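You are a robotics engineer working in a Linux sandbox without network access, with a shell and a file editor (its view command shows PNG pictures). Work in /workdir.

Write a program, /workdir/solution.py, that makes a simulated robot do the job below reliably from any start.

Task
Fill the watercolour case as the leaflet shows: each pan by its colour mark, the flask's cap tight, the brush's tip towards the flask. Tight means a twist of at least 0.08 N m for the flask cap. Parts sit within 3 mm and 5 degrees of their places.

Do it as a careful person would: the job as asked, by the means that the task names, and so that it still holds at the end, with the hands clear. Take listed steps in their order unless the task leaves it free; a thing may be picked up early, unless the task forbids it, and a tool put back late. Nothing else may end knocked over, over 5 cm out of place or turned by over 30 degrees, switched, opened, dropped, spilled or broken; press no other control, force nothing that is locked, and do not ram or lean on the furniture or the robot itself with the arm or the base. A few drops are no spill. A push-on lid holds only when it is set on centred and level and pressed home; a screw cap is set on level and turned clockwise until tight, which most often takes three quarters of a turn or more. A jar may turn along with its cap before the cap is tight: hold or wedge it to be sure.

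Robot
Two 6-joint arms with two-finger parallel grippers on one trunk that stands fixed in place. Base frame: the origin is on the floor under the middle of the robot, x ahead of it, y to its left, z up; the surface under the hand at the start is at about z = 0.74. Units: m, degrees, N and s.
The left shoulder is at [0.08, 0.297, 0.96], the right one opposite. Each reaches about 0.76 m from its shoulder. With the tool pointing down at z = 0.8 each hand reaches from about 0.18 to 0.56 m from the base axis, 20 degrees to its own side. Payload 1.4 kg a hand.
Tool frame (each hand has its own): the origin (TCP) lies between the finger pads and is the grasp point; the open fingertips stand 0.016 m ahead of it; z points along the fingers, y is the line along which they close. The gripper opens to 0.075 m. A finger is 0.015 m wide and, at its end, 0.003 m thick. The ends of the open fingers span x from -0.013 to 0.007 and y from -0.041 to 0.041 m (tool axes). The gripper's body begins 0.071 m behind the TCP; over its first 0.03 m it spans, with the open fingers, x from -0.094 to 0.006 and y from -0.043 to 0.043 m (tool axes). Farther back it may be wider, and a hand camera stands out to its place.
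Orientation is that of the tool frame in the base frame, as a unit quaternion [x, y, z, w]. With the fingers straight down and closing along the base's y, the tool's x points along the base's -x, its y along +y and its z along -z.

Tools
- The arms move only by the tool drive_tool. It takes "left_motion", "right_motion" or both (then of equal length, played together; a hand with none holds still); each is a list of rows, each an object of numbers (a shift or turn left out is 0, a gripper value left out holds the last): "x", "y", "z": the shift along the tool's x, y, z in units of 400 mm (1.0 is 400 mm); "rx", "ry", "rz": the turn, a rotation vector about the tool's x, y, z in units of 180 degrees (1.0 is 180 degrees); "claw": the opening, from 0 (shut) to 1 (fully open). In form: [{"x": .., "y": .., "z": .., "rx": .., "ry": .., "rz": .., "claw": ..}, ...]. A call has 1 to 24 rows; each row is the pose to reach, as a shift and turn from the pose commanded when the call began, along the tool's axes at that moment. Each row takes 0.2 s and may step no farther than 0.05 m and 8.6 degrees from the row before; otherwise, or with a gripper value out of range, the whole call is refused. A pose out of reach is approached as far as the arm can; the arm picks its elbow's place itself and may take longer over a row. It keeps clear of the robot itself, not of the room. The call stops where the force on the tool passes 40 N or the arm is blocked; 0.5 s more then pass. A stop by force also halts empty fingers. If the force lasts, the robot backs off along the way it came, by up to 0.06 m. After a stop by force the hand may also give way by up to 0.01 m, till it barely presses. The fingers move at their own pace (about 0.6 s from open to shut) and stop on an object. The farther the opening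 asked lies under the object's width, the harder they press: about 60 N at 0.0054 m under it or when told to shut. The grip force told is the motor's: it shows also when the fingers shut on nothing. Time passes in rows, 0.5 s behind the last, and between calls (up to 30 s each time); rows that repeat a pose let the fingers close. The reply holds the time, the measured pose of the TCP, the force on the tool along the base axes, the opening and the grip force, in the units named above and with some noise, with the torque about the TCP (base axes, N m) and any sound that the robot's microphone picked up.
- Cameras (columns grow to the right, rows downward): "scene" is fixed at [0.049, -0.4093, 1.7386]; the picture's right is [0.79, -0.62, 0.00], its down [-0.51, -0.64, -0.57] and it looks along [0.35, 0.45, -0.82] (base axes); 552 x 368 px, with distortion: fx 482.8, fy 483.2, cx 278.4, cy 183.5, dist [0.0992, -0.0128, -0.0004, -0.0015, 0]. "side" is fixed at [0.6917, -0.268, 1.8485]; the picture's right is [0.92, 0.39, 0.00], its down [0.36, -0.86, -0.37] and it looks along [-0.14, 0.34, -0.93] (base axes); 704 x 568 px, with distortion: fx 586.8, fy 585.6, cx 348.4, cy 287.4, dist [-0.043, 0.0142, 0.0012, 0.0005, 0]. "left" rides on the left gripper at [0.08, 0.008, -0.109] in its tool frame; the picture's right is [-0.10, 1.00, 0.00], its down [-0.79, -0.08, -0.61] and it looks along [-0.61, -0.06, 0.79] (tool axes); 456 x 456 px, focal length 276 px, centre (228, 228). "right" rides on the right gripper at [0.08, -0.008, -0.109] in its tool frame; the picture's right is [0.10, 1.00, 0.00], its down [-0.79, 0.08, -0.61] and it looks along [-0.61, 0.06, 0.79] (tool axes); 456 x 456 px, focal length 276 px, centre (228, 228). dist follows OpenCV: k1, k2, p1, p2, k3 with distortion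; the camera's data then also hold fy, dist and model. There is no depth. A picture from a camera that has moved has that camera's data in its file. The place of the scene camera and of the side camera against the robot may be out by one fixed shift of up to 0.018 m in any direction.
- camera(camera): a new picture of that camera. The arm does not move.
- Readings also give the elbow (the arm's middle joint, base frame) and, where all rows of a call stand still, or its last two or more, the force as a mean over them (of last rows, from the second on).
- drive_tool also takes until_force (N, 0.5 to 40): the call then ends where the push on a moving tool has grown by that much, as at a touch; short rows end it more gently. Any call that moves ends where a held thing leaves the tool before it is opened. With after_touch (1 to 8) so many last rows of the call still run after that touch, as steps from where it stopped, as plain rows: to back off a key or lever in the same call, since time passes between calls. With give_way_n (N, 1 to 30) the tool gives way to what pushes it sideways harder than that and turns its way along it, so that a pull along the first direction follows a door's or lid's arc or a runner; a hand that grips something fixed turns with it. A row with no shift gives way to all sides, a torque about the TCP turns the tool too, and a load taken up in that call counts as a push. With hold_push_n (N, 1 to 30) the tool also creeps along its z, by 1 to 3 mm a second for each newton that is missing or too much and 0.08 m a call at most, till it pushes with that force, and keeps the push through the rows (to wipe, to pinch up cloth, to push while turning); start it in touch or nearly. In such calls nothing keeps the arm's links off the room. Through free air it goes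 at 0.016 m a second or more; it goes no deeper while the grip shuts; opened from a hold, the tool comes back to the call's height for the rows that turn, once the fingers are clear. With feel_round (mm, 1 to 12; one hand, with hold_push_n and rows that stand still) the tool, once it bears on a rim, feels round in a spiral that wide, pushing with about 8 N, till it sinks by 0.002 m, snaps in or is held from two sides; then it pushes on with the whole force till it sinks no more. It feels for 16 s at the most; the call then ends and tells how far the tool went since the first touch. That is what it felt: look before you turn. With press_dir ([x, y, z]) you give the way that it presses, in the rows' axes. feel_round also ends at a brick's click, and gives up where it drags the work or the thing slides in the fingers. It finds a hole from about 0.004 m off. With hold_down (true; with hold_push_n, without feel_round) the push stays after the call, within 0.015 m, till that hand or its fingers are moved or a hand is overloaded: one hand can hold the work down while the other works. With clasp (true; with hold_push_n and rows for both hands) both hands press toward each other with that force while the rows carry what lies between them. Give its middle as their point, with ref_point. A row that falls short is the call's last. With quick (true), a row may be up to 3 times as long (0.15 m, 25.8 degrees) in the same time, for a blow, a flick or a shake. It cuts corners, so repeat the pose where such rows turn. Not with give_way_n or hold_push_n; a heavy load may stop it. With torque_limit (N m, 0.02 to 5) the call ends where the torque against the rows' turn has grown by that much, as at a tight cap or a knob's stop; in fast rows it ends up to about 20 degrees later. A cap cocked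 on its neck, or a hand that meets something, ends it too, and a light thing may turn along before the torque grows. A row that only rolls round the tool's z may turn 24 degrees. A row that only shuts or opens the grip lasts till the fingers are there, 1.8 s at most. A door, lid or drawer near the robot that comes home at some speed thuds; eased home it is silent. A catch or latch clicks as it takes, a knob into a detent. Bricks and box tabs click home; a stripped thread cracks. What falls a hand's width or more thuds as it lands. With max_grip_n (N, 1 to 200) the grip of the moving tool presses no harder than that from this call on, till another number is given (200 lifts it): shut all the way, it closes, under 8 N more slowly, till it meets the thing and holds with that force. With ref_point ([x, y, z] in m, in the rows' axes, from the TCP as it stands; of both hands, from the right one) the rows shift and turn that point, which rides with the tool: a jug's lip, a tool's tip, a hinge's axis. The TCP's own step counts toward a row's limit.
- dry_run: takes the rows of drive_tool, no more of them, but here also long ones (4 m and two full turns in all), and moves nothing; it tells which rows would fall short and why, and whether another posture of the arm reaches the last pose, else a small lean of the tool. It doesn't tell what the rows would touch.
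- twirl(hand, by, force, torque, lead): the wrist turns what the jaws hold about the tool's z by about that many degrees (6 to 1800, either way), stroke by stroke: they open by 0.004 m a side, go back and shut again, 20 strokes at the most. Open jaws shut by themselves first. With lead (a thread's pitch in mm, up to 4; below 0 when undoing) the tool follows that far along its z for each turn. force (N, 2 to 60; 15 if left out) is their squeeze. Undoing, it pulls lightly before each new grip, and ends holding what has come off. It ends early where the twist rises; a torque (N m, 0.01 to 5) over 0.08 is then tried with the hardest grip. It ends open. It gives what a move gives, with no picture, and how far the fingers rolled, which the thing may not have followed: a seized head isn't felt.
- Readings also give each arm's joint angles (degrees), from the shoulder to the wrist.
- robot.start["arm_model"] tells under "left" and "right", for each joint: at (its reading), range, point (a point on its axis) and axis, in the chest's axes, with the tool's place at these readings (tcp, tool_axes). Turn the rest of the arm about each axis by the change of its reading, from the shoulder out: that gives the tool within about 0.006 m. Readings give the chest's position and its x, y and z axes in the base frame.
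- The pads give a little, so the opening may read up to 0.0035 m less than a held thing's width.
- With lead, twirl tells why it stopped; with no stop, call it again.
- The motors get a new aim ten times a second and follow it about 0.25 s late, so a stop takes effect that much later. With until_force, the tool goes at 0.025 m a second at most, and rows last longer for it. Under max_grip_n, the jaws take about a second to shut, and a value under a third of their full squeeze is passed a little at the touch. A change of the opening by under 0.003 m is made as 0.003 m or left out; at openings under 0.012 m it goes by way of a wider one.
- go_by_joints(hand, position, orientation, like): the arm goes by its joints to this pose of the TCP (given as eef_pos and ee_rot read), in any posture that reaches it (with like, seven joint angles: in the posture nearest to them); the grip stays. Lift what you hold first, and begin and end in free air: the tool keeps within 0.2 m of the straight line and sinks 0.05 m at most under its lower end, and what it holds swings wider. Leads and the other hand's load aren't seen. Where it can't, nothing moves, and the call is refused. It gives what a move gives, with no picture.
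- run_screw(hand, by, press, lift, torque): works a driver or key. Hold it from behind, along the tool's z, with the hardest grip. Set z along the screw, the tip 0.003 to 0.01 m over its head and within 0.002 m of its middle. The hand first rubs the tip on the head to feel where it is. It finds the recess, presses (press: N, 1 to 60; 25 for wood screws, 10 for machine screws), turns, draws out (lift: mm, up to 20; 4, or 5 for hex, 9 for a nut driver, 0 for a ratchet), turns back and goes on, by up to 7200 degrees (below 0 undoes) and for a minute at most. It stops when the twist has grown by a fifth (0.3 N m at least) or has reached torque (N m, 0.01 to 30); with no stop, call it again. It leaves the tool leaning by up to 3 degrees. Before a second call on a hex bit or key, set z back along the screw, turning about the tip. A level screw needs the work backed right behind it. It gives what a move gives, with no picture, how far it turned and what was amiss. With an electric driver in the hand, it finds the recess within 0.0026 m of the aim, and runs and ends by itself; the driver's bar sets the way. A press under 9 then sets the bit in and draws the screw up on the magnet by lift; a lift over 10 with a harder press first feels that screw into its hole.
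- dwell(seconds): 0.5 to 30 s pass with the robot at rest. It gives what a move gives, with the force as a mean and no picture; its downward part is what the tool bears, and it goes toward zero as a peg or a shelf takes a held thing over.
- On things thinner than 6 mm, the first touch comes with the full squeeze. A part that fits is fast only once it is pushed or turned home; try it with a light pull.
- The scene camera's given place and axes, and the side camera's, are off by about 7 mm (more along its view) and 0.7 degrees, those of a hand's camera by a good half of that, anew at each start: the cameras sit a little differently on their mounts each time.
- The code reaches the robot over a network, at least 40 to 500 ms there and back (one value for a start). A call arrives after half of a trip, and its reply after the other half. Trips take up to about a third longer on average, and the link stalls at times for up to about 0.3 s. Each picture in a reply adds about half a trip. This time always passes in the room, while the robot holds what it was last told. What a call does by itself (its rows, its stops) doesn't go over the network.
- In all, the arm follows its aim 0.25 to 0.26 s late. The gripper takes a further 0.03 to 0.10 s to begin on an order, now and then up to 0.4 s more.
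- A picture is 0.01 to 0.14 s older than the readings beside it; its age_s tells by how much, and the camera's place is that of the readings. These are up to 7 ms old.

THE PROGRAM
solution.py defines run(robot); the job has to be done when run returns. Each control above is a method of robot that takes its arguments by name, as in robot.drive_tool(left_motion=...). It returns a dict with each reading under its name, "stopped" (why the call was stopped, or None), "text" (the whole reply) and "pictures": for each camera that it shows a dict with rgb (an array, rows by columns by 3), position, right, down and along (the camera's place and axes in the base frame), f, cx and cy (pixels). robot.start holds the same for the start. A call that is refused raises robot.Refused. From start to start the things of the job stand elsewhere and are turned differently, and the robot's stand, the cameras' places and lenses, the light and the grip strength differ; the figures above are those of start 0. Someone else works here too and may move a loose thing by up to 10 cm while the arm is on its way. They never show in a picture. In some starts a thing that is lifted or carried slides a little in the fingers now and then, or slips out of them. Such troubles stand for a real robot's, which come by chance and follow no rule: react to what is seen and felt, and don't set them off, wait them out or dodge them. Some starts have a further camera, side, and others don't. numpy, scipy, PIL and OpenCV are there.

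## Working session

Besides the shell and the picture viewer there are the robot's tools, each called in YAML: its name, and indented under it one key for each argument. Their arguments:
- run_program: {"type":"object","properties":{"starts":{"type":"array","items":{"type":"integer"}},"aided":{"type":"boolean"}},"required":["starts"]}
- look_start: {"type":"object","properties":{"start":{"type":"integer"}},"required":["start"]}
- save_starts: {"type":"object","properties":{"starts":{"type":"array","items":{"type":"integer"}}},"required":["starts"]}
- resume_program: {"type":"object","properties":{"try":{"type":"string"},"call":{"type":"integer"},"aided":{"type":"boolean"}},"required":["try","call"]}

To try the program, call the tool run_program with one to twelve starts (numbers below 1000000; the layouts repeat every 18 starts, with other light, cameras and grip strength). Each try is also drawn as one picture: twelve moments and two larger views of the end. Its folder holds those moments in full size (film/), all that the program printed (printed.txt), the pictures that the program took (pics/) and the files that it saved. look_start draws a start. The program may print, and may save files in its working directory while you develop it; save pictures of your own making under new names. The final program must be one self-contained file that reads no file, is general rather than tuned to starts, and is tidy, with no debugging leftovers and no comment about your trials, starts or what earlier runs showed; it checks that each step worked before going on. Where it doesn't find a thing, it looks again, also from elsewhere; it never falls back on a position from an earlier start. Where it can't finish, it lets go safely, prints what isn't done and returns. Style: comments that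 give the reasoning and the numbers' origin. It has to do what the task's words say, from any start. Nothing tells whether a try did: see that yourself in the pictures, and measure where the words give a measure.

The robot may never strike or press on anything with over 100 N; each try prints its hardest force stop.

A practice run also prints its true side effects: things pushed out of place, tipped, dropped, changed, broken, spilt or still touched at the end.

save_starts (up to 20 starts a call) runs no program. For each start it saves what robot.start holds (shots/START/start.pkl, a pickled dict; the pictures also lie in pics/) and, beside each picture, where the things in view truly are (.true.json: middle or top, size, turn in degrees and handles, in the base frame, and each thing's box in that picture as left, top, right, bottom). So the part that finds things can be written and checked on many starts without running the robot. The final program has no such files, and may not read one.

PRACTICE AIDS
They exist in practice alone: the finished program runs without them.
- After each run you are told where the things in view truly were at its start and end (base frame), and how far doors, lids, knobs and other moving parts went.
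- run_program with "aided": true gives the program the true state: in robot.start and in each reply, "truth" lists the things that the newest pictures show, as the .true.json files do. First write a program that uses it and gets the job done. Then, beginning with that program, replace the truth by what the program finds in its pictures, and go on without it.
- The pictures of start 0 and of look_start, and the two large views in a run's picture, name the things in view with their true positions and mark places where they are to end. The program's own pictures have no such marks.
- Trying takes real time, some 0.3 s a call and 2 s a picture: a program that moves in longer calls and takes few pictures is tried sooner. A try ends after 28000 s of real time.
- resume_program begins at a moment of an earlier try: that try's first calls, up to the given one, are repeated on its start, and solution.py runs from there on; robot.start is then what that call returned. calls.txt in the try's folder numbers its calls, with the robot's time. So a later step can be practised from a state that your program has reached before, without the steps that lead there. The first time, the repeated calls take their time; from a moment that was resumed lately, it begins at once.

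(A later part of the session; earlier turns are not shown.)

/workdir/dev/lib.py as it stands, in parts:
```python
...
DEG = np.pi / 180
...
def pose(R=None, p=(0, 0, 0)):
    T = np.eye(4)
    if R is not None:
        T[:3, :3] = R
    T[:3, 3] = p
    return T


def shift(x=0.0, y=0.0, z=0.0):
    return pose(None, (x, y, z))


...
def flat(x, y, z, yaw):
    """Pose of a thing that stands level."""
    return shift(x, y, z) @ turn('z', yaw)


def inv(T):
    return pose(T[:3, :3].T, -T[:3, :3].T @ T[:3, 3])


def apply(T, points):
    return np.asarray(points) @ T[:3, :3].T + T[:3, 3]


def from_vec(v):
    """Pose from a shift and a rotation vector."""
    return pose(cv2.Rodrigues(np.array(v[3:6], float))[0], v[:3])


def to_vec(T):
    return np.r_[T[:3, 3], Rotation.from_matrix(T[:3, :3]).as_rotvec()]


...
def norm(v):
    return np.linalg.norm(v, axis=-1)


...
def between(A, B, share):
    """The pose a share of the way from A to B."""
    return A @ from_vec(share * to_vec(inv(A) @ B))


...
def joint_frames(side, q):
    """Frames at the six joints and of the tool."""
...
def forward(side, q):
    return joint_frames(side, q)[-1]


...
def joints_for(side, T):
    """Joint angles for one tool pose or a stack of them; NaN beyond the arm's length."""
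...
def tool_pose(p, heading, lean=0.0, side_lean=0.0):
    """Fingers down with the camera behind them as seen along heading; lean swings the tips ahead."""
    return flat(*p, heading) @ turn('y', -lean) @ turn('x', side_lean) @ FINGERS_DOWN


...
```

View /tmp/v.png

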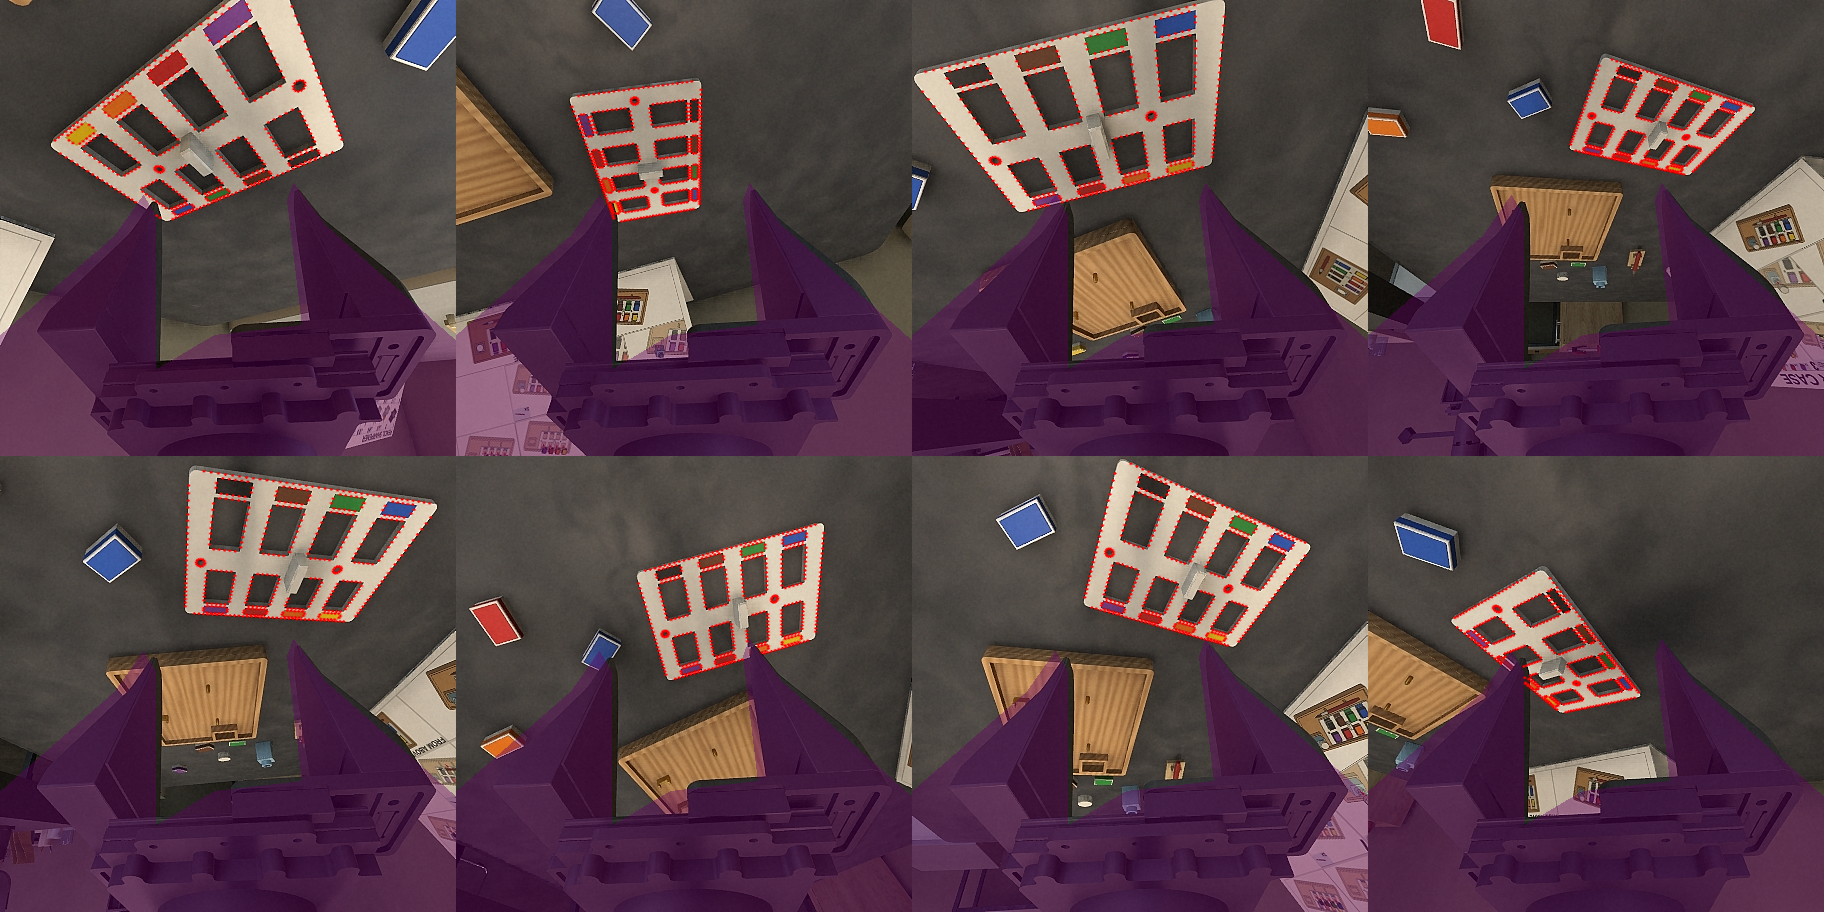

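```bash
cd /workdir/dev; cat > id2.py <<'E'
from lib import *
import pickle
np.set_printoptions(linewidth=200,suppress=True,precision=2)
h='left'
M0=pose(Rotation.from_matrix(np.array([[-.098,-.7868,-.6094],[.9952,-.0777,-.0598],[0,-.6124,.7906]])).as_matrix(),[.08,.008,-.109])
def rd(r,h): return pose(Rotation.from_quat(r[h+'_ee_rot']).as_matrix(),r[h+'_eef_pos'])
def grav(q):
    F=joint_frames(h,q); pts=[(F[1][:3,3]+F[2][:3,3])/2,(F[2][:3,3]+F[3][:3,3])/2,F[4][:3,3],apply(F[5],[0,0,-.06])]
    m=[1.4,1.0,.5,.9]; t=np.zeros(6)
    for j,k in enumerate((2,1,1,1,0,2)):
        for b,(p,mm) in enumerate(zip(pts,m)):
            if j<=(1,2,3,5)[b]: t[j]+=F[j][:3,k]@np.cross(p-F[j][:3,3],[0,0,-9.81*mm])
    return t
for st in(1,5):
    D=pickle.load(open(f'/tmp/id{st}.pkl','rb'))
    # tool pose from camera data
    X=np.array([inv(rd(e['r'],h))@e['given'] for e in D]); Xm=pose(Rotation.from_matrix(X[:,:3,:3]).mean().as_matrix(),X[:,:3,3].mean(0))
    print('given mount vs nominal',to_vec(inv(M0)@Xm)*np.r_[[1e3]*3,[57.3]*3],'scatter',np.std([to_vec(inv(Xm)@x) for x in X],0)*np.r_[[1e3]*3,[57.3]*3])
    for e in D:
        e['q']=joints_for(h,e['given']@inv(Xm)); e['qc']=joints_for(h,e['cmd']); e['g']=grav(e['q'])
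    for i,e in enumerate(D): e['s']=np.sign(e['qc']-D[i-1]['qc']) if i else np.zeros(6)
    far=[e for e in D if e['tag']=='far'][1:]
    def res(x,E,use):
        out=[]
        W=E[0]['W']@flat(x[0],x[1],0,x[2])
        for e in E:
            q=e['q']+x[3:9]*use[0]+x[15:21]*e['g']*use[1]+x[21:27]*e['s']*use[2]
            C=forward(h,q)@Xm@from_vec(x[9:15])
            d=to_vec(inv(W)@C@e['T']); out.append(d*np.r_[[1e3]*3,[150]*3])
        return np.r_[np.ravel(out),x*np.r_[[30]*3,[3]*6,[30]*3,[10]*3,[3]*12]]
    for use in((0,0,0),(1,0,0),(1,1,0),(1,1,1)):
        s=least_squares(res,np.zeros(27),args=(far,use)); r=s.fun[:-27].reshape(-1,6)
        print(use,'rms mm',r[:,:3].std(0),'deg',r[:,3:].std(0)/150*57.3)
        x=s.x;print('   obj',x[:2]*1e3,x[2]/DEG,'off',x[3:9]/DEG,'mount',x[9:12]*1e3,x[12:15]/DEG,'comp',x[15:21]/DEG,'back',x[21:27]/DEG)
    print('q-qc far'); print(np.array([(e['q']-e['qc'])/DEG*e['s'] for e in far]).T)
    print('mean',np.mean([(e['q']-e['qc'])/DEG for e in far],0))
    for j in range(6):
        E=[e for e in D if e['tag']==f'j{j}']; e0=D[2]
        W=e0['W']@flat(x[0],x[1],0,x[2]); Mx=Xm@from_vec(x[9:15])
        qt=lambda e:joints_for(h,W@inv(e['T'])@inv(Mx))
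        if st==1 or j in(1,3):
          print(j,'cmd ',np.array([(e['qc']-e0['qc'])[j]/DEG for e in E]))
          print('  read',np.array([(e['q']-e0['qc'])[j]/DEG for e in E]))
          print('  true',np.array([(qt(e)-qt(e0)+e0['q']-e0['qc'])[j]/DEG for e in E]))
E
python3 id2.py
```

```text
given mount vs nominal [ 0.47 -0.7  -0.39  0.08 -0.03 -0.11] scatter [0.29 0.42 0.43 0.06 0.07 0.08]
(0, 0, 0) rms mm [1.49 0.76 0.55] deg [0.13 0.14 0.14]
   obj [-1.72 -1.39] 0.5510083209143349 off [-0.  0.  0.  0. -0. -0.] mount [ 1.28 -2.18 -3.91] [ 0.05  0.91 -1.05] comp [0. 0. 0. 0. 0. 0.] back [0. 0. 0. 0. 0. 0.]
(1, 0, 0) rms mm [1.06 0.62 0.53] deg [0.1  0.11 0.15]
   obj [-4.24  3.81] 0.14429919932803495 off [-0.49 -0.98  1.35 -0.21  0.15  1.11] mount [ 3.6  -3.79 -3.28] [-0.13  0.3  -0.2 ] comp [0. 0. 0. 0. 0. 0.] back [0. 0. 0. 0. 0. 0.]
(1, 1, 0) rms mm [0.96 0.55 0.46] deg [0.1  0.11 0.15]
   obj [-3.87  5.84] 0.14654033520015983 off [-0.51 -2.51  2.1  -0.38  0.18  1.13] mount [ 3.72 -4.81 -2.18] [-0.17  0.28 -0.23] comp [ 0.    0.09 -0.01  0.42  0.36  0.  ] back [0. 0. 0. 0. 0. 0.]
(1, 1, 1) rms mm [0.43 0.29 0.33] deg [0.1  0.11 0.04]
   obj [-2.48  3.41] 0.0915897835996196 off [-0.29 -1.46  1.31 -0.42  0.15  0.85] mount [ 3.97 -3.09 -3.78] [-0.2   0.26 -0.23] comp [-0.    0.05  0.03  0.29  0.52  0.  ] back [-0.15 -0.05 -0.03 -0.01 -0.03 -0.03]
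q-qc far
[[-0.11 -0.07 -0.53 -0.14 -0.23 -0.07 -0.33 -0.1  -0.31 -0.2  -0.25 -0.19 -0.25 -0.07 -0.08 -0.3  -0.05 -0.09 -0.27 -0.19 -0.51 -0.25 -0.12 -0.39 -0.09 -0.2  -0.01 -0.15 -0.2 ]
 [-1.08 -0.88 -1.05 -0.87 -0.78  0.13 -1.06 -0.75 -0.82 -1.04 -1.07  1.49 -0.18 -0.22 -1.42 -0.68 -1.1  -0.35 -0.83 -0.73 -0.29 -0.86 -1.06 -1.16  0.04 -0.82 -0.63  1.1  -0.15]
 [-0.76 -0.52 -0.7  -0.79 -0.16  0.88 -0.57 -0.47 -0.03 -1.07 -0.34  0.84  0.3  -0.13 -1.19 -0.61 -0.72  0.66 -0.73 -0.36  0.21  0.45  0.2  -0.82  1.01  0.08  0.36  0.7  -1.01]
 [ 0.02  0.05 -0.37  0.02 -0.27  0.16 -0.14 -0.32  0.14 -0.94 -0.08  0.44  0.19 -0.33 -0.75 -0.6  -0.33  0.52  0.31 -0.25 -0.01  0.51 -0.14  0.13  0.52 -0.17 -0.48  0.27 -0.51]
 [-0.64 -0.38 -0.61 -0.26 -0.49 -0.37 -0.38 -0.16 -0.33 -0.22 -0.54 -0.69 -0.65 -0.33 -0.4  -0.32 -0.22 -0.14 -0.57  0.29 -0.19 -0.64 -0.36 -0.58 -0.21 -0.58 -0.15 -0.49 -0.27]
 [-0.59 -0.42  0.25 -0.58 -0.41 -0.43 -0.41 -0.2  -0.26 -0.64 -0.21 -0.32 -0.54 -0.61 -0.4  -0.5  -0.52 -0.36 -0.37 -0.29 -0.65 -0.47 -0.54 -0.28 -0.19 -0.51 -0.38 -0.34 -0.47]]
mean [ 0.04  0.35 -0.23  0.04  0.12  0.1 ]
0 cmd  [ 0.15  0.3   0.45  0.6   0.75  0.9   1.05  0.9   0.75  0.6   0.45  0.3   0.15  0.   -0.15 -0.3  -0.45 -0.6  -0.75 -0.9  -1.05  0.  ]
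  read [ 0.1   0.15  0.25  0.47  0.6   0.8   1.01  0.93  0.82  0.69  0.61  0.6   0.49  0.28  0.17 -0.09 -0.26 -0.34 -0.46 -0.64 -0.8  -0.27]
  true [ 0.1   0.13  0.25  0.46  0.59  0.75  0.99  1.    1.    0.99  0.92  0.91  0.79  0.58  0.49  0.21  0.05 -0.   -0.14 -0.33 -0.5  -0.31]
1 cmd  [ 0.15  0.3   0.45  0.6   0.75  0.9   1.05  0.9   0.75  0.6   0.45  0.3   0.15 -0.   -0.15 -0.3  -0.45 -0.6  -0.75 -0.9  -1.05 -0.  ]
  read [-0.34 -0.32 -0.29 -0.28 -0.29 -0.16 -0.09 -0.07 -0.01  0.04  0.02  0.09  0.09  0.09 -0.03 -0.   -0.02  0.    0.02  0.02  0.    0.04]
  true [-0.28 -0.26 -0.27 -0.29 -0.32 -0.11 -0.09 -0.05 -0.02  0.12  0.13  0.13  0.12  0.12  0.09  0.11  0.1   0.12  0.13  0.12  0.09  0.12]
2 cmd  [ 0.2  0.4  0.6  0.8  1.   1.2  1.4  1.2  1.   0.8  0.6  0.4  0.2  0.  -0.2 -0.4 -0.6 -0.8 -1.  -1.2 -1.4  0. ]
  read [-0.14 -0.04  0.33  0.46  0.57  0.95  1.19  0.98  0.45  0.54  0.58  0.3  -0.21 -0.39 -0.93 -0.84 -0.71 -0.82 -1.06 -1.18 -1.73  0.51]
  true [-0.23  0.01  0.28  0.45  0.51  0.93  1.27  1.05  0.57  0.5   0.63  0.24 -0.25 -0.48 -0.86 -0.86 -0.78 -0.84 -1.12 -1.22 -1.96  0.42]
3 cmd  [ 0.4  0.8  1.2  1.6  2.   2.4  2.8  2.4  2.   1.6  1.2  0.8  0.4  0.  -0.4 -0.8 -1.2 -1.6 -2.  -2.4 -2.8  0. ]
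  read [-0.14  0.5   0.67  1.75  1.8   2.36  2.48  2.74  2.53  2.57  1.91  1.05  1.21  0.31 -0.59 -0.54 -0.89 -1.16 -1.68 -2.12 -2.62 -0.36]
  true [-0.18  0.42  0.59  1.62  1.71  2.31  2.39  2.71  2.46  2.43  1.79  1.02  1.12  0.36 -0.62 -0.47 -0.82 -1.12 -1.66 -2.09 -2.54 -0.32]
4 cmd  [ 0.4  0.8  1.2  1.6  2.   2.4  2.8  2.4  2.   1.6  1.2  0.8  0.4  0.  -0.4 -0.8 -1.2 -1.6 -2.  -2.4 -2.8  0. ]
  read [ 0.27  0.69  0.68  1.16  1.46  1.84  2.24  2.22  2.17  2.    1.92  1.14  1.14  0.36  0.35 -0.15 -0.9  -1.37 -1.34 -1.81 -2.23 -0.29]
  true [ 0.18  0.58  0.58  1.    1.36  1.76  2.12  2.13  2.13  1.96  1.9   1.13  1.14  0.33  0.34 -0.16 -0.89 -1.35 -1.36 -1.82 -2.18 -0.36]
5 cmd  [ 0.6  1.2  1.8  2.4  3.   3.6  4.2  3.6  3.   2.4  1.8  1.2  0.6  0.  -0.6 -1.2 -1.8 -2.4 -3.  -3.6 -4.2  0. ]
  read [ 0.52  1.23  1.48  2.2   2.82  3.47  3.78  3.73  3.38  2.64  2.44  1.65  0.97  0.18  0.04 -0.83 -1.49 -1.96 -2.57 -3.33 -3.84 -0.35]
  true [ 0.47  1.19  1.43  2.13  2.78  3.45  3.75  3.7   3.39  2.64  2.48  1.68  0.99  0.16  0.06 -0.81 -1.45 -1.92 -2.58 -3.35 -3.85 -0.4 ]
given mount vs nominal [ 0.13  0.05  0.43  0.1  -0.01  0.01] scatter [0.51 0.37 0.34 0.08 0.08 0.08]
(0, 0, 0) rms mm [0.81 1.02 0.94] deg [0.4  0.28 0.15]
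   obj [1.88 1.22] -0.2841850133302543 off [ 0.  0. -0.  0. -0.  0.] mount [-4.98 -0.43 -8.15] [-0.57  1.76 -1.7 ] comp [0. 0. 0. 0. 0. 0.] back [0. 0. 0. 0. 0. 0.]
(1, 0, 0) rms mm [0.62 0.94 0.74] deg [0.12 0.16 0.12]
   obj [-1.7  -0.62] -0.02804723215226006 off [ 0.3  -0.86  1.39 -1.45 -0.18  2.18] mount [ 0.57  0.34 -6.2 ] [-0.02  0.33 -0.05] comp [0. 0. 0. 0. 0. 0.] back [0. 0. 0. 0. 0. 0.]
(1, 1, 0) rms mm [0.57 0.93 0.72] deg [0.11 0.16 0.13]
   obj [-1.34 -0.69] -0.029036185379431225 off [ 0.31 -1.35  0.52 -1.43 -0.17  2.18] mount [ 0.56 -0.36 -5.37] [-0.03  0.31 -0.06] comp [0.   0.02 0.2  0.11 0.24 0.  ] back [0. 0. 0. 0. 0. 0.]
(1, 1, 1) rms mm [0.55 0.46 0.69] deg [0.09 0.15 0.06]
   obj [-1.71 -0.22] -0.014720386427818272 off [ 0.25 -1.02  0.22 -1.39 -0.16  2.24] mount [ 0.5   0.4  -6.25] [-0.06  0.35 -0.03] comp [ 0.    0.02  0.23 -0.1   0.47  0.  ] back [-0.11 -0.03 -0.02 -0.04 -0.05 -0.01]
q-qc far
[[-0.   -0.19  0.22 -0.45 -0.26 -0.12 -0.07 -0.12 -0.05 -0.19 -0.05 -0.4  -0.26 -0.22 -0.3  -0.15 -0.22 -0.17  0.23 -0.31 -0.37  0.08 -0.48  0.05 -0.06 -0.34  0.11  0.18 -0.11]
 [-0.95  1.59 -1.18 -0.7  -0.93 -0.71 -0.96 -0.54 -0.39 -0.81 -0.68 -0.15 -0.31 -1.1  -1.13 -0.72  0.67 -0.77  0.11 -0.83 -0.75 -0.39 -1.24 -0.57 -0.47  0.21 -1.26 -0.28 -0.5 ]
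 [-0.33  4.84 -0.71 -0.77 -0.52 -0.41  0.76  0.02 -0.71 -0.55 -0.16  0.25 -0.43 -0.6  -1.4  -0.32 -0.05  0.    0.88  0.03 -0.48 -0.1   0.05 -0.05 -0.39 -0.04 -1.27  0.81  0.3 ]
 [ 0.28  2.75  0.27  0.01 -0.25 -0.25  0.14  0.31 -0.52 -0.46 -0.06  0.1  -0.49  0.34  0.56 -0.15  0.03  0.17  0.7   0.   -0.27 -0.12  0.05 -0.4  -0.35  0.04  0.55 -0.94  0.41]
 [-0.49 -0.3  -0.39 -0.34 -0.39 -0.44 -0.7  -0.24 -0.09 -0.06  0.35 -0.64 -0.55 -0.53 -0.76 -0.46 -0.34 -0.21 -0.2  -0.34 -0.57  0.05 -0.74 -0.64 -0.22 -0.16  0.   -0.31 -0.53]
 [-0.4  -0.19 -0.54 -0.05 -0.21 -0.48 -0.44  0.02 -0.03 -0.06 -0.53 -0.05 -0.55 -0.36 -0.04 -0.3  -0.1  -0.39  0.23 -0.49 -0.42  0.09 -0.77 -0.61 -0.23 -0.47  0.03 -0.36 -0.18]]
mean [-0.08  0.19 -0.09  0.02  0.16  0.15]
1 cmd  [ 0.15  0.3   0.45  0.6   0.75  0.9   1.05  0.9   0.75  0.6   0.45  0.3   0.15 -0.   -0.15 -0.3  -0.45 -0.6  -0.75 -0.9  -1.05 -0.  ]
  read [ 0.17  0.22  1.11  1.03  0.81  1.7   1.93  2.74  3.15  2.32  0.95  1.07  1.33  1.73 -0.55 -0.39  0.41  0.4  -0.07  0.1   0.16  0.95]
  true [0.61 0.6  1.51 1.48 1.5  1.99 2.03 2.63 2.64 2.6  1.39 1.44 1.49 1.53 0.03 0.13 0.44 0.77 0.32 0.28 0.43 1.25]
3 cmd  [ 0.4  0.8  1.2  1.6  2.   2.4  2.8  2.4  2.   1.6  1.2  0.8  0.4 -0.  -0.4 -0.8 -1.2 -1.6 -2.  -2.4 -2.8 -0. ]
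  read [ 0.37  1.81 -0.25  2.04  0.8   1.72  4.2   2.94  2.75  2.89  2.31  2.97  1.71 -1.16  1.13  0.71 -0.63  0.46 -0.95 -2.19 -2.17  1.18]
  true [ 0.57  2.15  0.64  2.53  1.46  2.38  4.36  3.3   3.29  2.94  2.72  3.07  2.   -0.54  1.23  0.64 -0.1   0.47 -0.75 -1.88 -1.86  1.44]
```

```bash
cd /workdir; cat > dev/drv.py <<'E'
from lib import *
import pickle
np.set_printoptions(linewidth=200,suppress=True,precision=2)
def rd(r,h): return pose(Rotation.from_quat(r[h+'_ee_rot']).as_matrix(),r[h+'_eef_pos'])
class D:
    def __init__(s,robot,h):
        s.robot=robot;s.h=h;s.r=robot.start;s.cmd=rd(s.r,h);s.log=[]
    def rows(s,Ts,claw=None,**kw):
        rows=[]
        for T in Ts:
            v=to_vec(inv(s.cmd)@T); rows.append(dict(zip(('x','y','z','rx','ry','rz'),map(float,np.r_[v[:3]/.4,v[3:]/np.pi]))))
            if claw is not None: rows[-1]['claw']=claw
        s.r=s.robot.drive_tool(**{s.h+'_motion':rows},**kw); s.cmd=Ts[-1]
        if s.r['stopped']: print(s.r['stopped'])
    def go(s,T,hold=0,n=None,**kw):
        v=to_vec(inv(s.cmd)@T); n=n or int(max(1,np.ceil(norm(v[:3])/.025),np.ceil(norm(v[3:])/DEG/6)))
        n=min(n,24-hold)
        s.rows([between(s.cmd,T,min(i,n)/n) for i in range(1,n+1+hold)],**kw)
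    def err(s,T=None):
        T=s.cmd if T is None else T
        R=rd(s.r,s.h); return np.r_[(R[:3,3]-T[:3,3])*1e3,(joints_for(s.h,R)-joints_for(s.h,T))/DEG]
    def pic(s,tag,c=None):
        c=c or s.h
        p=s.robot.camera(camera=c)
        s.log.append(dict(tag=tag,cam=c,cmd=s.cmd,r={k:v for k,v in s.r.items() if k!='pictures'},pic=p['pictures'][c],truth=p.get('truth')))
        return p
    def save(s): pickle.dump(s.log,open('log.pkl','wb'))
E
cat > solution.py <<'E'
import sys,os; sys.path.insert(0,'/workdir/dev')
from drv import *
def run(robot):
    h='left'; d=D(robot,h)
    L=pickle.load(open('/tmp/id5.pkl','rb')) if os.path.exists('/tmp/id5.pkl') else pickle.load(open('/workdir/dev/id5.pkl','rb'))
    T=L[2]['cmd']; print(joints_for(h,T)/DEG)
    for T in (T,tool_pose([.40,.05,.8],-30*DEG)):
      d.go(T); print('arrive',d.err())
      for i in range(4):
        d.r=robot.dwell(seconds=.5); print('dwell',d.r['t'],d.err(),d.r[h+'_ft_force'])
      for i in range(4):
        d.go(T); print('same',d.r['t'],d.err(),d.r[h+'_ft_force'])
      for i in range(3):
        d.go(d.cmd@shift(x=.001)); print('step',d.r['t'],d.err(),d.r[h+'_ft_force'])
        for i in range(2):
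          d.r=robot.dwell(seconds=.5); print('dwell',d.r['t'],d.err(),d.r[h+'_ft_force'])
      for i in range(3):
        d.go(d.cmd@shift(x=.001),hold=8); print('step hold',d.r['t'],d.err(),d.r[h+'_ft_force'])
E
cp /tmp/id5.pkl dev/
```

```text
(no output)
```

run_program:
  starts: [5]

```text
start 5: the program ran to its end; ended at 55 s after 42 calls; force stops 0; side effects: none; picture: runs/008_start5/film.png
truly, at the start (base frame, m): watercolour case middle [0.49, -0.08, 0.752], turned -90.0 degrees; pan insert middle [0.588, 0.141, 0.751], turned 169.0 degrees; paint pan middle [0.346, -0.254, 0.747], turned -88.0 degrees; paint pan middle [0.323, 0.123, 0.747], turned -91.0 degrees; paint pan middle [0.407, 0.224, 0.747], turned 170.0 degrees; paint pan middle [0.395, -0.422, 0.747], turned 31.0 degrees; paint pan middle [0.461, 0.165, 0.747], turned 120.0 degrees; paint pan middle [0.541, -0.244, 0.747], turned -90.0 degrees; paint pan middle [0.476, -0.263, 0.747], turned -66.0 degrees; paint pan middle [0.335, 0.264, 0.747], turned -139.0 degrees; water flask middle [0.599, -0.305, 0.764], turned -74.0 degrees; wash brush middle [0.671, -0.235, 0.757], turned -79.0 degrees; flask cap middle [0.511, -0.353, 0.747], turned -21.0 degrees
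truly, at the end (base frame, m): watercolour case middle [0.49, -0.08, 0.752], turned -90.0 degrees; pan insert middle [0.588, 0.141, 0.751], turned 169.0 degrees; paint pan middle [0.346, -0.254, 0.747], turned -88.0 degrees; paint pan middle [0.323, 0.123, 0.747], turned -91.0 degrees; paint pan middle [0.407, 0.224, 0.747], turned 170.0 degrees; paint pan middle [0.395, -0.422, 0.747], turned 31.0 degrees; paint pan middle [0.461, 0.165, 0.747], turned 120.0 degrees; paint pan middle [0.541, -0.244, 0.747], turned -90.0 degrees; paint pan middle [0.476, -0.263, 0.747], turned -66.0 degrees; paint pan middle [0.335, 0.264, 0.747], turned -139.0 degrees; water flask middle [0.599, -0.305, 0.764], turned -74.0 degrees; wash brush middle [0.671, -0.235, 0.757], turned -79.0 degrees; flask cap middle [0.511, -0.353, 0.747], turned -21.0 degrees; brush rest middle [0.669, -0.227, 0.748], turned -79.0 degrees
4  2.19 -1.2   0.46  0.4 ] [-2.1, -0.3, -0.2]
dwell 16.6 [-0.24  0.11  3.26 -0.14 -1.44  2.19 -1.2   0.46  0.4 ] [-1.5, 0.5, -0.1]
dwell 17.7 [-0.24  0.21  3.26 -0.13 -1.46  2.23 -1.22  0.46  0.39] [-1.7, -0.4, 0.3]
step 18.5 [ 0.65 -0.7   4.23 -0.17 -0.88  0.85 -0.55  0.4   0.52] [-2.9, -0.1, 0.4]
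dwell 19.6 [ 0.65 -0.7   4.23 -0.17 -0.88  0.85 -0.55  0.4   0.52] [-3.4, 1.9, 0.4]
dwell 20.6 [ 0.65 -0.6   4.23 -0.16 -0.9   0.9  -0.57  0.39  0.51] [-3.4, 1.2, 1.1]
step hold 23.1 [ 0.14 -0.81  1.7  -0.22 -1.03  1.72 -1.17  0.48  0.48] [-2.2, 1.0, 0.4]
step hold 25.5 [-0.17 -1.62  1.97 -0.31 -1.1   1.81 -1.21  0.49  0.58] [-2.1, -0.1, 0.2]
step hold 27.9 [ 0.32 -0.84  2.24 -0.22 -0.88  1.3  -0.9   0.47  0.48] [-3.5, 0.2, 0.1]
arrive [ 0.8   2.5  -5.7   0.38  0.73  0.09 -0.42 -0.27 -0.65]
dwell 32.3 [ 0.7   2.4  -5.7   0.4   0.68  0.17 -0.5  -0.37 -0.67] [3.7, -2.2, -1.8]
dwell 33.4 [ 0.7   2.4  -5.7   0.4   0.68  0.17 -0.5  -0.37 -0.67] [2.8, -2.3, 0.2]
dwell 34.5 [ 0.6   2.4  -5.6   0.39  0.65  0.2  -0.5  -0.37 -0.66] [2.5, -2.3, -1.2]
dwell 35.5 [ 0.6   2.4  -5.6   0.39  0.65  0.2  -0.5  -0.37 -0.66] [3.1, -2.1, -0.8]
same 36.3 [ 0.6   2.4  -5.6   0.39  0.65  0.2  -0.5  -0.37 -0.66] [3.1, -2.1, -0.7]
same 37.1 [ 0.6   2.4  -5.6   0.39  0.65  0.2  -0.5  -0.37 -0.66] [3.0, -1.4, -0.8]
same 37.9 [ 0.5   2.4  -5.5   0.38  0.62  0.23 -0.5  -0.37 -0.65] [3.2, -1.4, -0.7]
same 38.6 [ 0.5   2.4  -5.5   0.38  0.62  0.23 -0.5  -0.37 -0.65] [3.2, -1.3, -0.5]
step 39.4 [ 0.17  2.4  -5.4   0.36  0.82 -0.12 -0.1  -0.35 -0.52] [3.0, -2.4, -0.4]
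dwell 40.5 [ 0.17  2.4  -5.4   0.36  0.82 -0.12 -0.1  -0.35 -0.52] [3.5, -2.2, -1.7]
dwell 41.6 [ 0.17  2.4  -5.4   0.36  0.82 -0.12 -0.1  -0.35 -0.52] [3.4, -1.4, -0.8]
step 42.4 [ 0.53  1.5  -4.9   0.28  0.86 -0.33 -0.03 -0.31 -0.44] [3.2, -0.8, -0.4]
dwell 43.4 [ 0.23  1.8  -5.2   0.31  0.9  -0.31  0.02 -0.35 -0.47] [2.7, -2.0, -0.5]
dwell 44.5 [ 0.23  1.8  -5.2   0.31  0.9  -0.31  0.02 -0.35 -0.47] [2.9, -1.6, -0.9]
step 45.3 [ 0.9   1.1  -4.8   0.27  0.98 -0.57  0.09 -0.31 -0.43] [5.3, -3.1, -1.9]
dwell 46.4 [ 0.2   1.3  -5.    0.22  0.99 -0.51  0.17 -0.24 -0.38] [4.0, -2.2, -0.9]
dwell 47.4 [ 0.1   1.2  -5.    0.2   0.98 -0.5   0.17 -0.24 -0.36] [3.5, -1.1, -0.2]
step hold 49.8 [-0.34  1.3  -5.3   0.18  1.03 -0.49  0.21 -0.28 -0.45] [2.9, -2.0, -0.9]
step hold 52.2 [ 0.43  0.7  -5.3   0.18  1.26 -0.92  0.41 -0.28 -0.45] [2.3, -1.8, -0.1]
step hold 54.6 [-0.    1.2  -5.2   0.2   1.1  -0.63  0.29 -0.28 -0.47] [2.4, -3.1, -0.6]
```

```bash
cd /workdir; cat runs/008*/printed.txt
```

```text
[-17.11  72.86  27.9   70.93 -15.74 -89.42]
arrive [ 2.38  0.13  6.52 -0.05 -1.28  1.21 -0.94  0.45  0.3 ]
dwell 5.5 [ 1.98  0.23  6.12 -0.03 -1.39  1.5  -1.05  0.35  0.27] [3.3, -0.9, 1.4]
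dwell 6.5 [ 1.98  0.23  6.02 -0.03 -1.39  1.53 -1.08  0.35  0.27] [3.3, -1.7, 1.3]
dwell 7.6 [ 1.98  0.23  6.02 -0.03 -1.39  1.53 -1.08  0.35  0.27] [1.9, -1.8, 1.3]
dwell 8.7 [ 1.98  0.33  5.92 -0.02 -1.41  1.6  -1.12  0.35  0.26] [2.8, -0.2, 1.9]
same 9.5 [ 1.88  0.33  5.82 -0.02 -1.51  1.82 -1.25  0.35  0.33] [2.6, -0.7, 1.0]
same 10.3 [ 1.88  0.33  5.72 -0.02 -1.51  1.85 -1.28  0.35  0.33] [3.7, -1.4, 1.3]
same 11.1 [ 1.78  0.43  5.72 -0.03 -1.29  1.38 -0.93  0.42  0.25] [2.3, -0.8, 1.2]
same 11.8 [ 1.78  0.43  5.62 -0.03 -1.29  1.41 -0.96  0.42  0.25] [3.1, -0.7, 1.6]
step 12.6 [ 0.07  0.42  3.09 -0.07 -1.58  2.52 -1.48  0.38  0.42] [1.6, -0.7, 0.7]
dwell 13.7 [-0.13  0.42  2.99 -0.1  -1.42  2.21 -1.23  0.46  0.36] [-2.4, 0.5, -0.2]
dwell 14.8 [-0.13  0.42  2.99 -0.1  -1.42  2.21 -1.23  0.46  0.36] [-4.6, 0.7, -0.4]
step 15.5 [-0.24  0.11  3.26 -0.14 -1.44  2.19 -1.2   0.46  0.4 ] [-2.1, -0.3, -0.2]
dwell 16.6 [-0.24  0.11  3.26 -0.14 -1.44  2.19 -1.2   0.46  0.4 ] [-1.5, 0.5, -0.1]
dwell 17.7 [-0.24  0.21  3.26 -0.13 -1.46  2.23 -1.22  0.46  0.39] [-1.7, -0.4, 0.3]
step 18.5 [ 0.65 -0.7   4.23 -0.17 -0.88  0.85 -0.55  0.4   0.52] [-2.9, -0.1, 0.4]
dwell 19.6 [ 0.65 -0.7   4.23 -0.17 -0.88  0.85 -0.55  0.4   0.52] [-3.4, 1.9, 0.4]
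dwell 20.6 [ 0.65 -0.6   4.23 -0.16 -0.9   0.9  -0.57  0.39  0.51] [-3.4, 1.2, 1.1]
step hold 23.1 [ 0.14 -0.81  1.7  -0.22 -1.03  1.72 -1.17  0.48  0.48] [-2.2, 1.0, 0.4]
step hold 25.5 [-0.17 -1.62  1.97 -0.31 -1.1   1.81 -1.21  0.49  0.58] [-2.1, -0.1, 0.2]
step hold 27.9 [ 0.32 -0.84  2.24 -0.22 -0.88  1.3  -0.9   0.47  0.48] [-3.5, 0.2, 0.1]
arrive [ 0.8   2.5  -5.7   0.38  0.73  0.09 -0.42 -0.27 -0.65]
dwell 32.3 [ 0.7   2.4  -5.7   0.4   0.68  0.17 -0.5  -0.37 -0.67] [3.7, -2.2, -1.8]
dwell 33.4 [ 0.7   2.4  -5.7   0.4   0.68  0.17 -0.5  -0.37 -0.67] [2.8, -2.3, 0.2]
dwell 34.5 [ 0.6   2.4  -5.6   0.39  0.65  0.2  -0.5  -0.37 -0.66] [2.5, -2.3, -1.2]
dwell 35.5 [ 0.6   2.4  -5.6   0.39  0.65  0.2  -0.5  -0.37 -0.66] [3.1, -2.1, -0.8]
same 36.3 [ 0.6   2.4  -5.6   0.39  0.65  0.2  -0.5  -0.37 -0.66] [3.1, -2.1, -0.7]
same 37.1 [ 0.6   2.4  -5.6   0.39  0.65  0.2  -0.5  -0.37 -0.66] [3.0, -1.4, -0.8]
same 37.9 [ 0.5   2.4  -5.5   0.38  0.62  0.23 -0.5  -0.37 -0.65] [3.2, -1.4, -0.7]
same 38.6 [ 0.5   2.4  -5.5   0.38  0.62  0.23 -0.5  -0.37 -0.65] [3.2, -1.3, -0.5]
step 39.4 [ 0.17  2.4  -5.4   0.36  0.82 -0.12 -0.1  -0.35 -0.52] [3.0, -2.4, -0.4]
dwell 40.5 [ 0.17  2.4  -5.4   0.36  0.82 -0.12 -0.1  -0.35 -0.52] [3.5, -2.2, -1.7]
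dwell 41.6 [ 0.17  2.4  -5.4   0.36  0.82 -0.12 -0.1  -0.35 -0.52] [3.4, -1.4, -0.8]
step 42.4 [ 0.53  1.5  -4.9   0.28  0.86 -0.33 -0.03 -0.31 -0.44] [3.2, -0.8, -0.4]
dwell 43.4 [ 0.23  1.8  -5.2   0.31  0.9  -0.31  0.02 -0.35 -0.47] [2.7, -2.0, -0.5]
dwell 44.5 [ 0.23  1.8  -5.2   0.31  0.9  -0.31  0.02 -0.35 -0.47] [2.9, -1.6, -0.9]
step 45.3 [ 0.9   1.1  -4.8   0.27  0.98 -0.57  0.09 -0.31 -0.43] [5.3, -3.1, -1.9]
dwell 46.4 [ 0.2   1.3  -5.    0.22  0.99 -0.51  0.17 -0.24 -0.38] [4.0, -2.2, -0.9]
dwell 47.4 [ 0.1   1.2  -5.    0.2   0.98 -0.5   0.17 -0.24 -0.36] [3.5, -1.1, -0.2]
step hold 49.8 [-0.34  1.3  -5.3   0.18  1.03 -0.49  0.21 -0.28 -0.45] [2.9, -2.0, -0.9]
step hold 52.2 [ 0.43  0.7  -5.3   0.18  1.26 -0.92  0.41 -0.28 -0.45] [2.3, -1.8, -0.1]
step hold 54.6 [-0.    1.2  -5.2   0.2   1.1  -0.63  0.29 -0.28 -0.47] [2.4, -3.1, -0.6]
```

```bash
cd /workdir/dev; cat > id3.py <<'E'
from drv import *
h='left'
for st in(1,5):
    D=pickle.load(open(f'/tmp/id{st}.pkl','rb')); e0=D[2]; q0=joints_for(h,e0['cmd']); print('pose',q0/DEG)
    for j in (1,2,3):
        E=[e for e in D if e['tag']==f'j{j}']
        print(j,'cmd ',np.array([(joints_for(h,e['cmd'])-q0)[j]/DEG for e in E]))
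        for k,c in((1,1),(2,3),(3,4)): print('   rd',k,np.array([e['r'][h+'_joint angles'][c]-q0[k]/DEG for e in E]).round(1))
        print('   z cmd',np.array([(e['cmd'][2,3]-e0['cmd'][2,3])*1e3 for e in E]).round(1))
        print('   z rd ',np.array([(e['r'][h+'_eef_pos'][2]-e0['cmd'][2,3])*1e3 for e in E]).round(1))
E
python3 id3.py
```

```text
pose [-14.69  50.42  71.17  50.08 -15.72 -89.33]
1 cmd  [ 0.15  0.3   0.45  0.6   0.75  0.9   1.05  0.9   0.75  0.6   0.45  0.3   0.15 -0.   -0.15 -0.3  -0.45 -0.6  -0.75 -0.9  -1.05 -0.  ]
   rd 1 [-0.3 -0.4 -0.3 -0.3 -0.3 -0.1 -0.1 -0.  -0.   0.1  0.1  0.1  0.1  0.1 -0.  -0.  -0.  -0.  -0.  -0.  -0.1  0.1]
   rd 2 [-0.2 -0.2  0.3  0.5  0.8  0.8  0.8  0.8  0.6 -0.1 -0.1  0.3  0.3  0.3  0.   0.1  0.1  0.  -0.1 -0.2 -0.3 -0.2]
   rd 3 [ 0.2  0.1 -0.2 -0.4 -0.6 -0.5 -0.5 -0.4 -0.3  0.1  0.1 -0.4 -0.4 -0.2 -0.3 -0.2 -0.2 -0.1  0.1  0.2  0.   0.2]
   z cmd [-1.3 -2.5 -3.8 -5.  -6.3 -7.5 -8.7 -7.5 -6.3 -5.  -3.8 -2.5 -1.3  0.   1.3  2.5  3.8  5.   6.3  7.5  8.8  0. ]
   z rd  [ 3.7  3.5  1.1  0.6 -0.8 -2.4 -2.7 -3.3 -2.5 -0.3 -0.5 -1.8 -1.8 -1.6 -0.2 -0.6 -0.5  0.3  0.1  0.8  2.   0.2]
2 cmd  [ 0.2  0.4  0.6  0.8  1.   1.2  1.4  1.2  1.   0.8  0.6  0.4  0.2  0.  -0.2 -0.4 -0.6 -0.8 -1.  -1.2 -1.4  0. ]
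   rd 1 [-0.  -0.  -0.   0.1 -0.  -0.  -0.  -0.  -0.  -0.   0.1 -0.  -0.  -0.   0.1  0.1  0.2  0.1  0.1  0.1  0.1  0.1]
   rd 2 [-0.2  0.   0.3  0.4  0.5  0.9  1.2  1.   0.5  0.5  0.6  0.3 -0.3 -0.4 -0.9 -0.9 -0.7 -0.8 -1.  -1.2 -1.8  0.4]
   rd 3 [ 0.2  0.   0.1  0.2  0.1  0.  -0.1  0.3  0.5  0.4  0.2  0.2  0.4  0.4  0.6  0.6 -0.1  0.1 -0.3  0.   0.4 -0.4]
   z cmd [-1.  -1.9 -2.9 -3.8 -4.8 -5.7 -6.6 -5.7 -4.8 -3.8 -2.9 -1.9 -1.   0.   1.   1.9  2.9  3.9  4.9  5.8  6.8  0. ]
   z rd  [ 0.5 -0.3 -1.5 -2.6 -3.  -4.6 -6.  -5.2 -3.3 -2.9 -3.6 -2.3  0.9  1.2  3.1  2.8  2.2  2.7  4.   4.4  7.9 -2.5]
3 cmd  [ 0.4  0.8  1.2  1.6  2.   2.4  2.8  2.4  2.   1.6  1.2  0.8  0.4  0.  -0.4 -0.8 -1.2 -1.6 -2.  -2.4 -2.8  0. ]
   rd 1 [0.1 0.1 0.1 0.1 0.1 0.1 0.1 0.1 0.1 0.1 0.1 0.1 0.2 0.1 0.1 0.1 0.1 0.1 0.1 0.1 0.1 0.1]
   rd 2 [ 0.5  0.5  0.5  0.1  0.1  0.1  0.1  0.   0.  -0.5 -0.5 -0.3 -0.5 -0.2  0.2  0.2  0.1  0.1  0.   0.   0.   0. ]
   rd 3 [-0.3  0.4  0.6  1.7  1.8  2.3  2.5  2.7  2.5  2.5  1.8  1.   1.2  0.2 -0.6 -0.6 -0.9 -1.2 -1.6 -2.2 -2.7 -0.5]
   z cmd [-0.2 -0.5 -0.7 -0.9 -1.1 -1.3 -1.4 -1.3 -1.1 -0.9 -0.7 -0.5 -0.2  0.   0.3  0.5  0.8  1.1  1.4  1.7  2.   0. ]
   z rd  [-3.1 -3.6 -3.8 -2.3 -2.5 -2.8 -2.5 -2.4 -2.1 -0.1  0.   0.   0.2  0.2 -1.4 -1.7 -1.  -0.7  0.3  0.9  0.8 -0.3]
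pose [-17.11  72.86  27.9   70.93 -15.74 -89.42]
1 cmd  [ 0.15  0.3   0.45  0.6   0.75  0.9   1.05  0.9   0.75  0.6   0.45  0.3   0.15 -0.   -0.15 -0.3  -0.45 -0.6  -0.75 -0.9  -1.05 -0.  ]
   rd 1 [-0.1  0.   1.   0.9  0.7  1.6  1.8  2.6  2.8  2.2  0.7  1.   1.2  1.5 -0.7 -0.5  0.1  0.4 -0.2 -0.1  0.1  0.9]
   rd 2 [ 1.7  1.3 -1.4 -0.6  0.3 -1.9 -2.4 -4.3 -5.1 -2.9  1.  -0.5 -1.9 -3.6  2.   0.9 -1.7 -2.8 -0.3 -1.2 -2.2 -2.2]
   rd 3 [-1.  -0.9  0.5  0.1 -0.5  1.4  1.6  2.5  3.   1.4 -0.8  0.2  1.1  2.3 -1.  -0.5  1.   1.7  0.4  0.9  1.3  1.2]
   z cmd [-1.4 -2.8 -4.2 -5.6 -7.  -8.5 -9.9 -8.5 -7.  -5.6 -4.2 -2.8 -1.4 -0.   1.4  2.8  4.2  5.7  7.1  8.5  9.9 -0. ]
   z rd  [ -7.2  -6.   -3.2  -6.2  -8.2  -6.6  -6.3  -4.8  -3.6  -7.6 -11.2  -7.1  -2.6   2.   -3.4   0.6   6.4   8.8   3.2   5.7   9.4   2.2]
2 cmd  [ 0.2  0.4  0.6  0.8  1.   1.2  1.4  1.2  1.   0.8  0.6  0.4  0.2  0.  -0.2 -0.4 -0.6 -0.8 -1.  -1.2 -1.4  0. ]
   rd 1 [ 0.3  1.2  1.1  1.2  1.   1.1  1.1  1.4  0.1  0.7  0.9  0.6  1.2  1.4 -0.8 -0.4  0.3  0.1  0.5  0.4 -0.9  0.6]
   rd 2 [ 1.3 -1.7 -1.4 -1.6 -0.5 -0.8 -0.4 -2.2  0.5 -1.7 -2.2 -1.1 -2.9 -3.6  2.4 -0.7 -2.2 -1.1 -2.5 -2.5  1.1 -1.9]
   rd 3 [-0.6  1.3  1.   1.3  0.6  1.1  1.   2.  -0.1  1.3  1.7  0.7  2.   2.3 -1.5  0.2  1.1 -0.   1.   0.9 -1.4  1.2]
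   z cmd [-1.  -2.  -3.  -4.  -5.  -6.  -6.9 -6.  -5.  -4.  -3.  -2.  -1.  -0.   1.   2.   3.   4.   5.   6.1  7.1 -0. ]
   z rd  [-9.6 -3.4 -4.9 -5.  -7.7 -7.8 -9.3 -3.6 -3.4  0.9  1.  -1.5  2.   2.9 -3.8  6.8  6.8  4.4  6.5  7.4  3.9  2.3]
3 cmd  [ 0.4  0.8  1.2  1.6  2.   2.4  2.8  2.4  2.   1.6  1.2  0.8  0.4 -0.  -0.4 -0.8 -1.2 -1.6 -2.  -2.4 -2.8 -0. ]
   rd 1 [ 0.3  0.9  0.   0.6 -0.1 -0.2  0.7  0.7  0.7  0.9  0.8  1.3  0.9 -0.7  0.9  0.9  0.6  1.1  0.5  0.2  0.2  1. ]
   rd 2 [ 0.8 -1.8  2.3 -0.4  1.8  0.9 -2.  -1.  -1.3 -1.7 -1.5 -3.2 -1.6  2.  -2.5 -1.9 -0.9 -2.8 -1.2  0.1 -0.1 -1.8]
   rd 3 [-0.   1.7 -0.2  2.   0.8  1.7  4.1  2.9  2.6  2.7  2.3  2.9  1.6 -1.1  1.1  0.5 -0.4  0.4 -1.1 -2.3 -2.3  1.1]
   z cmd [-0.2 -0.5 -0.7 -0.9 -1.1 -1.3 -1.4 -1.3 -1.1 -0.9 -0.7 -0.5 -0.2 -0.   0.3  0.5  0.8  1.1  1.4  1.7  2.  -0. ]
   z rd  [ -6.8  -1.2 -11.9  -5.   -8.8  -4.1   0.8  -4.1  -1.7  -1.8  -1.3   1.3  -1.3  -2.5   3.1   0.5  -1.1   2.8   1.7  -0.5  -0.5  -1.7]
```

```bash
cd /workdir; cat > solution.py <<'E'
import sys,os; sys.path.insert(0,'/workdir/dev')
from drv import *
def run(robot):
    h='left'; d=D(robot,h); rng=np.random.default_rng(0)
    A=tool_pose([.40,.05,.81],-30*DEG); print(joints_for(h,A)/DEG)
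    def rad(e): 
        a=np.arctan2(-.25,.34); return np.array([e[0]*np.cos(a)+e[1]*np.sin(a),-e[0]*np.sin(a)+e[1]*np.cos(a),e[2]])
    def je(): return np.array(d.r[h+'_joint angles'])[[1,3,4]]-joints_for(h,d.cmd)[1:4]/DEG
    for n in (1,6):
      for i in range(5):
        d.go(shift(z=.015)@A,n=3); e=d.err(); 
        d.go(A,n=n); print('AB',n,rad(e),rad(d.err()),je(),d.r[h+'_ft_force'])
    for n in (1,5):
      d.go(shift(z=.03)@A,n=3); d.go(A,n=6)
      for i in range(8):
        d.go(shift(z=-.002)@d.cmd,n=n); print('down',n,rad(d.err()),je(),d.r[h+'_ft_force'])
    for k in range(6):
        T=shift(*rng.uniform(-.03,.03,2),0)@A
        d.go(shift(z=.03)@T); d.go(T,n=4); s=[]
        for i in range(6):
            e=d.err(T); s.append(rad(e).round(1).tolist())
            R=rd(d.r,h); v=to_vec(inv(R)@T); v[3:]*=(i<1)
            c=d.cmd@from_vec(v); c[2,3]=d.cmd[2,3]
            d.go(c,n=2)
        d.go(shift(z=-.004)@d.cmd,n=3); 
        print('loop',s,'->',rad(d.err(T)).round(1))
    # the hands look at each other
    e=D(robot,'right')
    d.go(tool_pose([.36,.07,.9],0)); 
    e.go(tool_pose([.36,-.2,.93],60*DEG,20*DEG)); e.go(tool_pose([.36,-.05,.93],90*DEG,35*DEG)); e.pic('side')
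    d.go(tool_pose([.33,.06,.96],0),claw=0); e.pic('side closed')
    d.go(tool_pose([.36,.08,.95],-50*DEG),claw=.3); e.pic('side closed')
    d.go(tool_pose([.36,.10,.95],60*DEG),claw=.3); e.pic('side closed')
    e.save()
E
```

```text
(no output)
```

run_program:
  starts: [5]
  aided: true

```text
start 5: the program crashed; ended at 0 s after 1 calls; force stops 0; side effects: none; picture: runs/009_start5/film.png
truly, at the start (base frame, m): watercolour case middle [0.49, -0.08, 0.752], turned -90.0 degrees; pan insert middle [0.588, 0.141, 0.751], turned 169.0 degrees; paint pan middle [0.346, -0.254, 0.747], turned -88.0 degrees; paint pan middle [0.323, 0.123, 0.747], turned -91.0 degrees; paint pan middle [0.407, 0.224, 0.747], turned 170.0 degrees; paint pan middle [0.395, -0.422, 0.747], turned 31.0 degrees; paint pan middle [0.461, 0.165, 0.747], turned 120.0 degrees; paint pan middle [0.541, -0.244, 0.747], turned -90.0 degrees; paint pan middle [0.476, -0.263, 0.747], turned -66.0 degrees; paint pan middle [0.335, 0.264, 0.747], turned -139.0 degrees; water flask middle [0.599, -0.305, 0.764], turned -74.0 degrees; wash brush middle [0.671, -0.235, 0.757], turned -79.0 degrees; flask cap middle [0.511, -0.353, 0.747], turned -21.0 degrees
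truly, at the end (base frame, m): watercolour case middle [0.49, -0.08, 0.752], turned -90.0 degrees; pan insert middle [0.588, 0.141, 0.751], turned 169.0 degrees; paint pan middle [0.346, -0.254, 0.747], turned -88.0 degrees; paint pan middle [0.323, 0.123, 0.747], turned -91.0 degrees; paint pan middle [0.407, 0.224, 0.747], turned 170.0 degrees; paint pan middle [0.395, -0.422, 0.747], turned 31.0 degrees; paint pan middle [0.461, 0.165, 0.747], turned 120.0 degrees; paint pan middle [0.541, -0.244, 0.747], turned -90.0 degrees; paint pan middle [0.476, -0.263, 0.747], turned -66.0 degrees; paint pan middle [0.335, 0.264, 0.747], turned -139.0 degrees; water flask middle [0.599, -0.305, 0.764], turned -74.0 degrees; wash brush middle [0.671, -0.235, 0.757], turned -79.0 degrees; flask cap middle [0.511, -0.353, 0.747], turned -21.0 degrees
[-35.73  51.01  70.24  58.75   0.     5.73]
Traceback (most recent call last):
  File "solution.py", line 11, in run
    d.go(shift(z=.015)@A,n=3); e=d.err();
    ~~~~^^^^^^^^^^^^^^^^^^^^^
  File "/workdir/dev/drv.py", line 18, in go
    s.rows([between(s.cmd,T,min(i,n)/n) for i in range(1,n+1+hold)],**kw)
    ~~~~~~^^^^^^^^^^^^^^^^^^^^^^^^^^^^^^^^^^^^^^^^^^^^^^^^^^^^^^^^^^^^^^^
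  File "/workdir/dev/drv.py", line 13, in rows
    s.r=s.robot.drive_tool(**{s.h+'_motion':rows},**kw); s.cmd=Ts[-1]
        ~~~~~~~~~~~~~~~~~~^^^^^^^^^^^^^^^^^^^^^^^^^^^^^
Refused: row 1 steps farther than a row can; nothing moved
```

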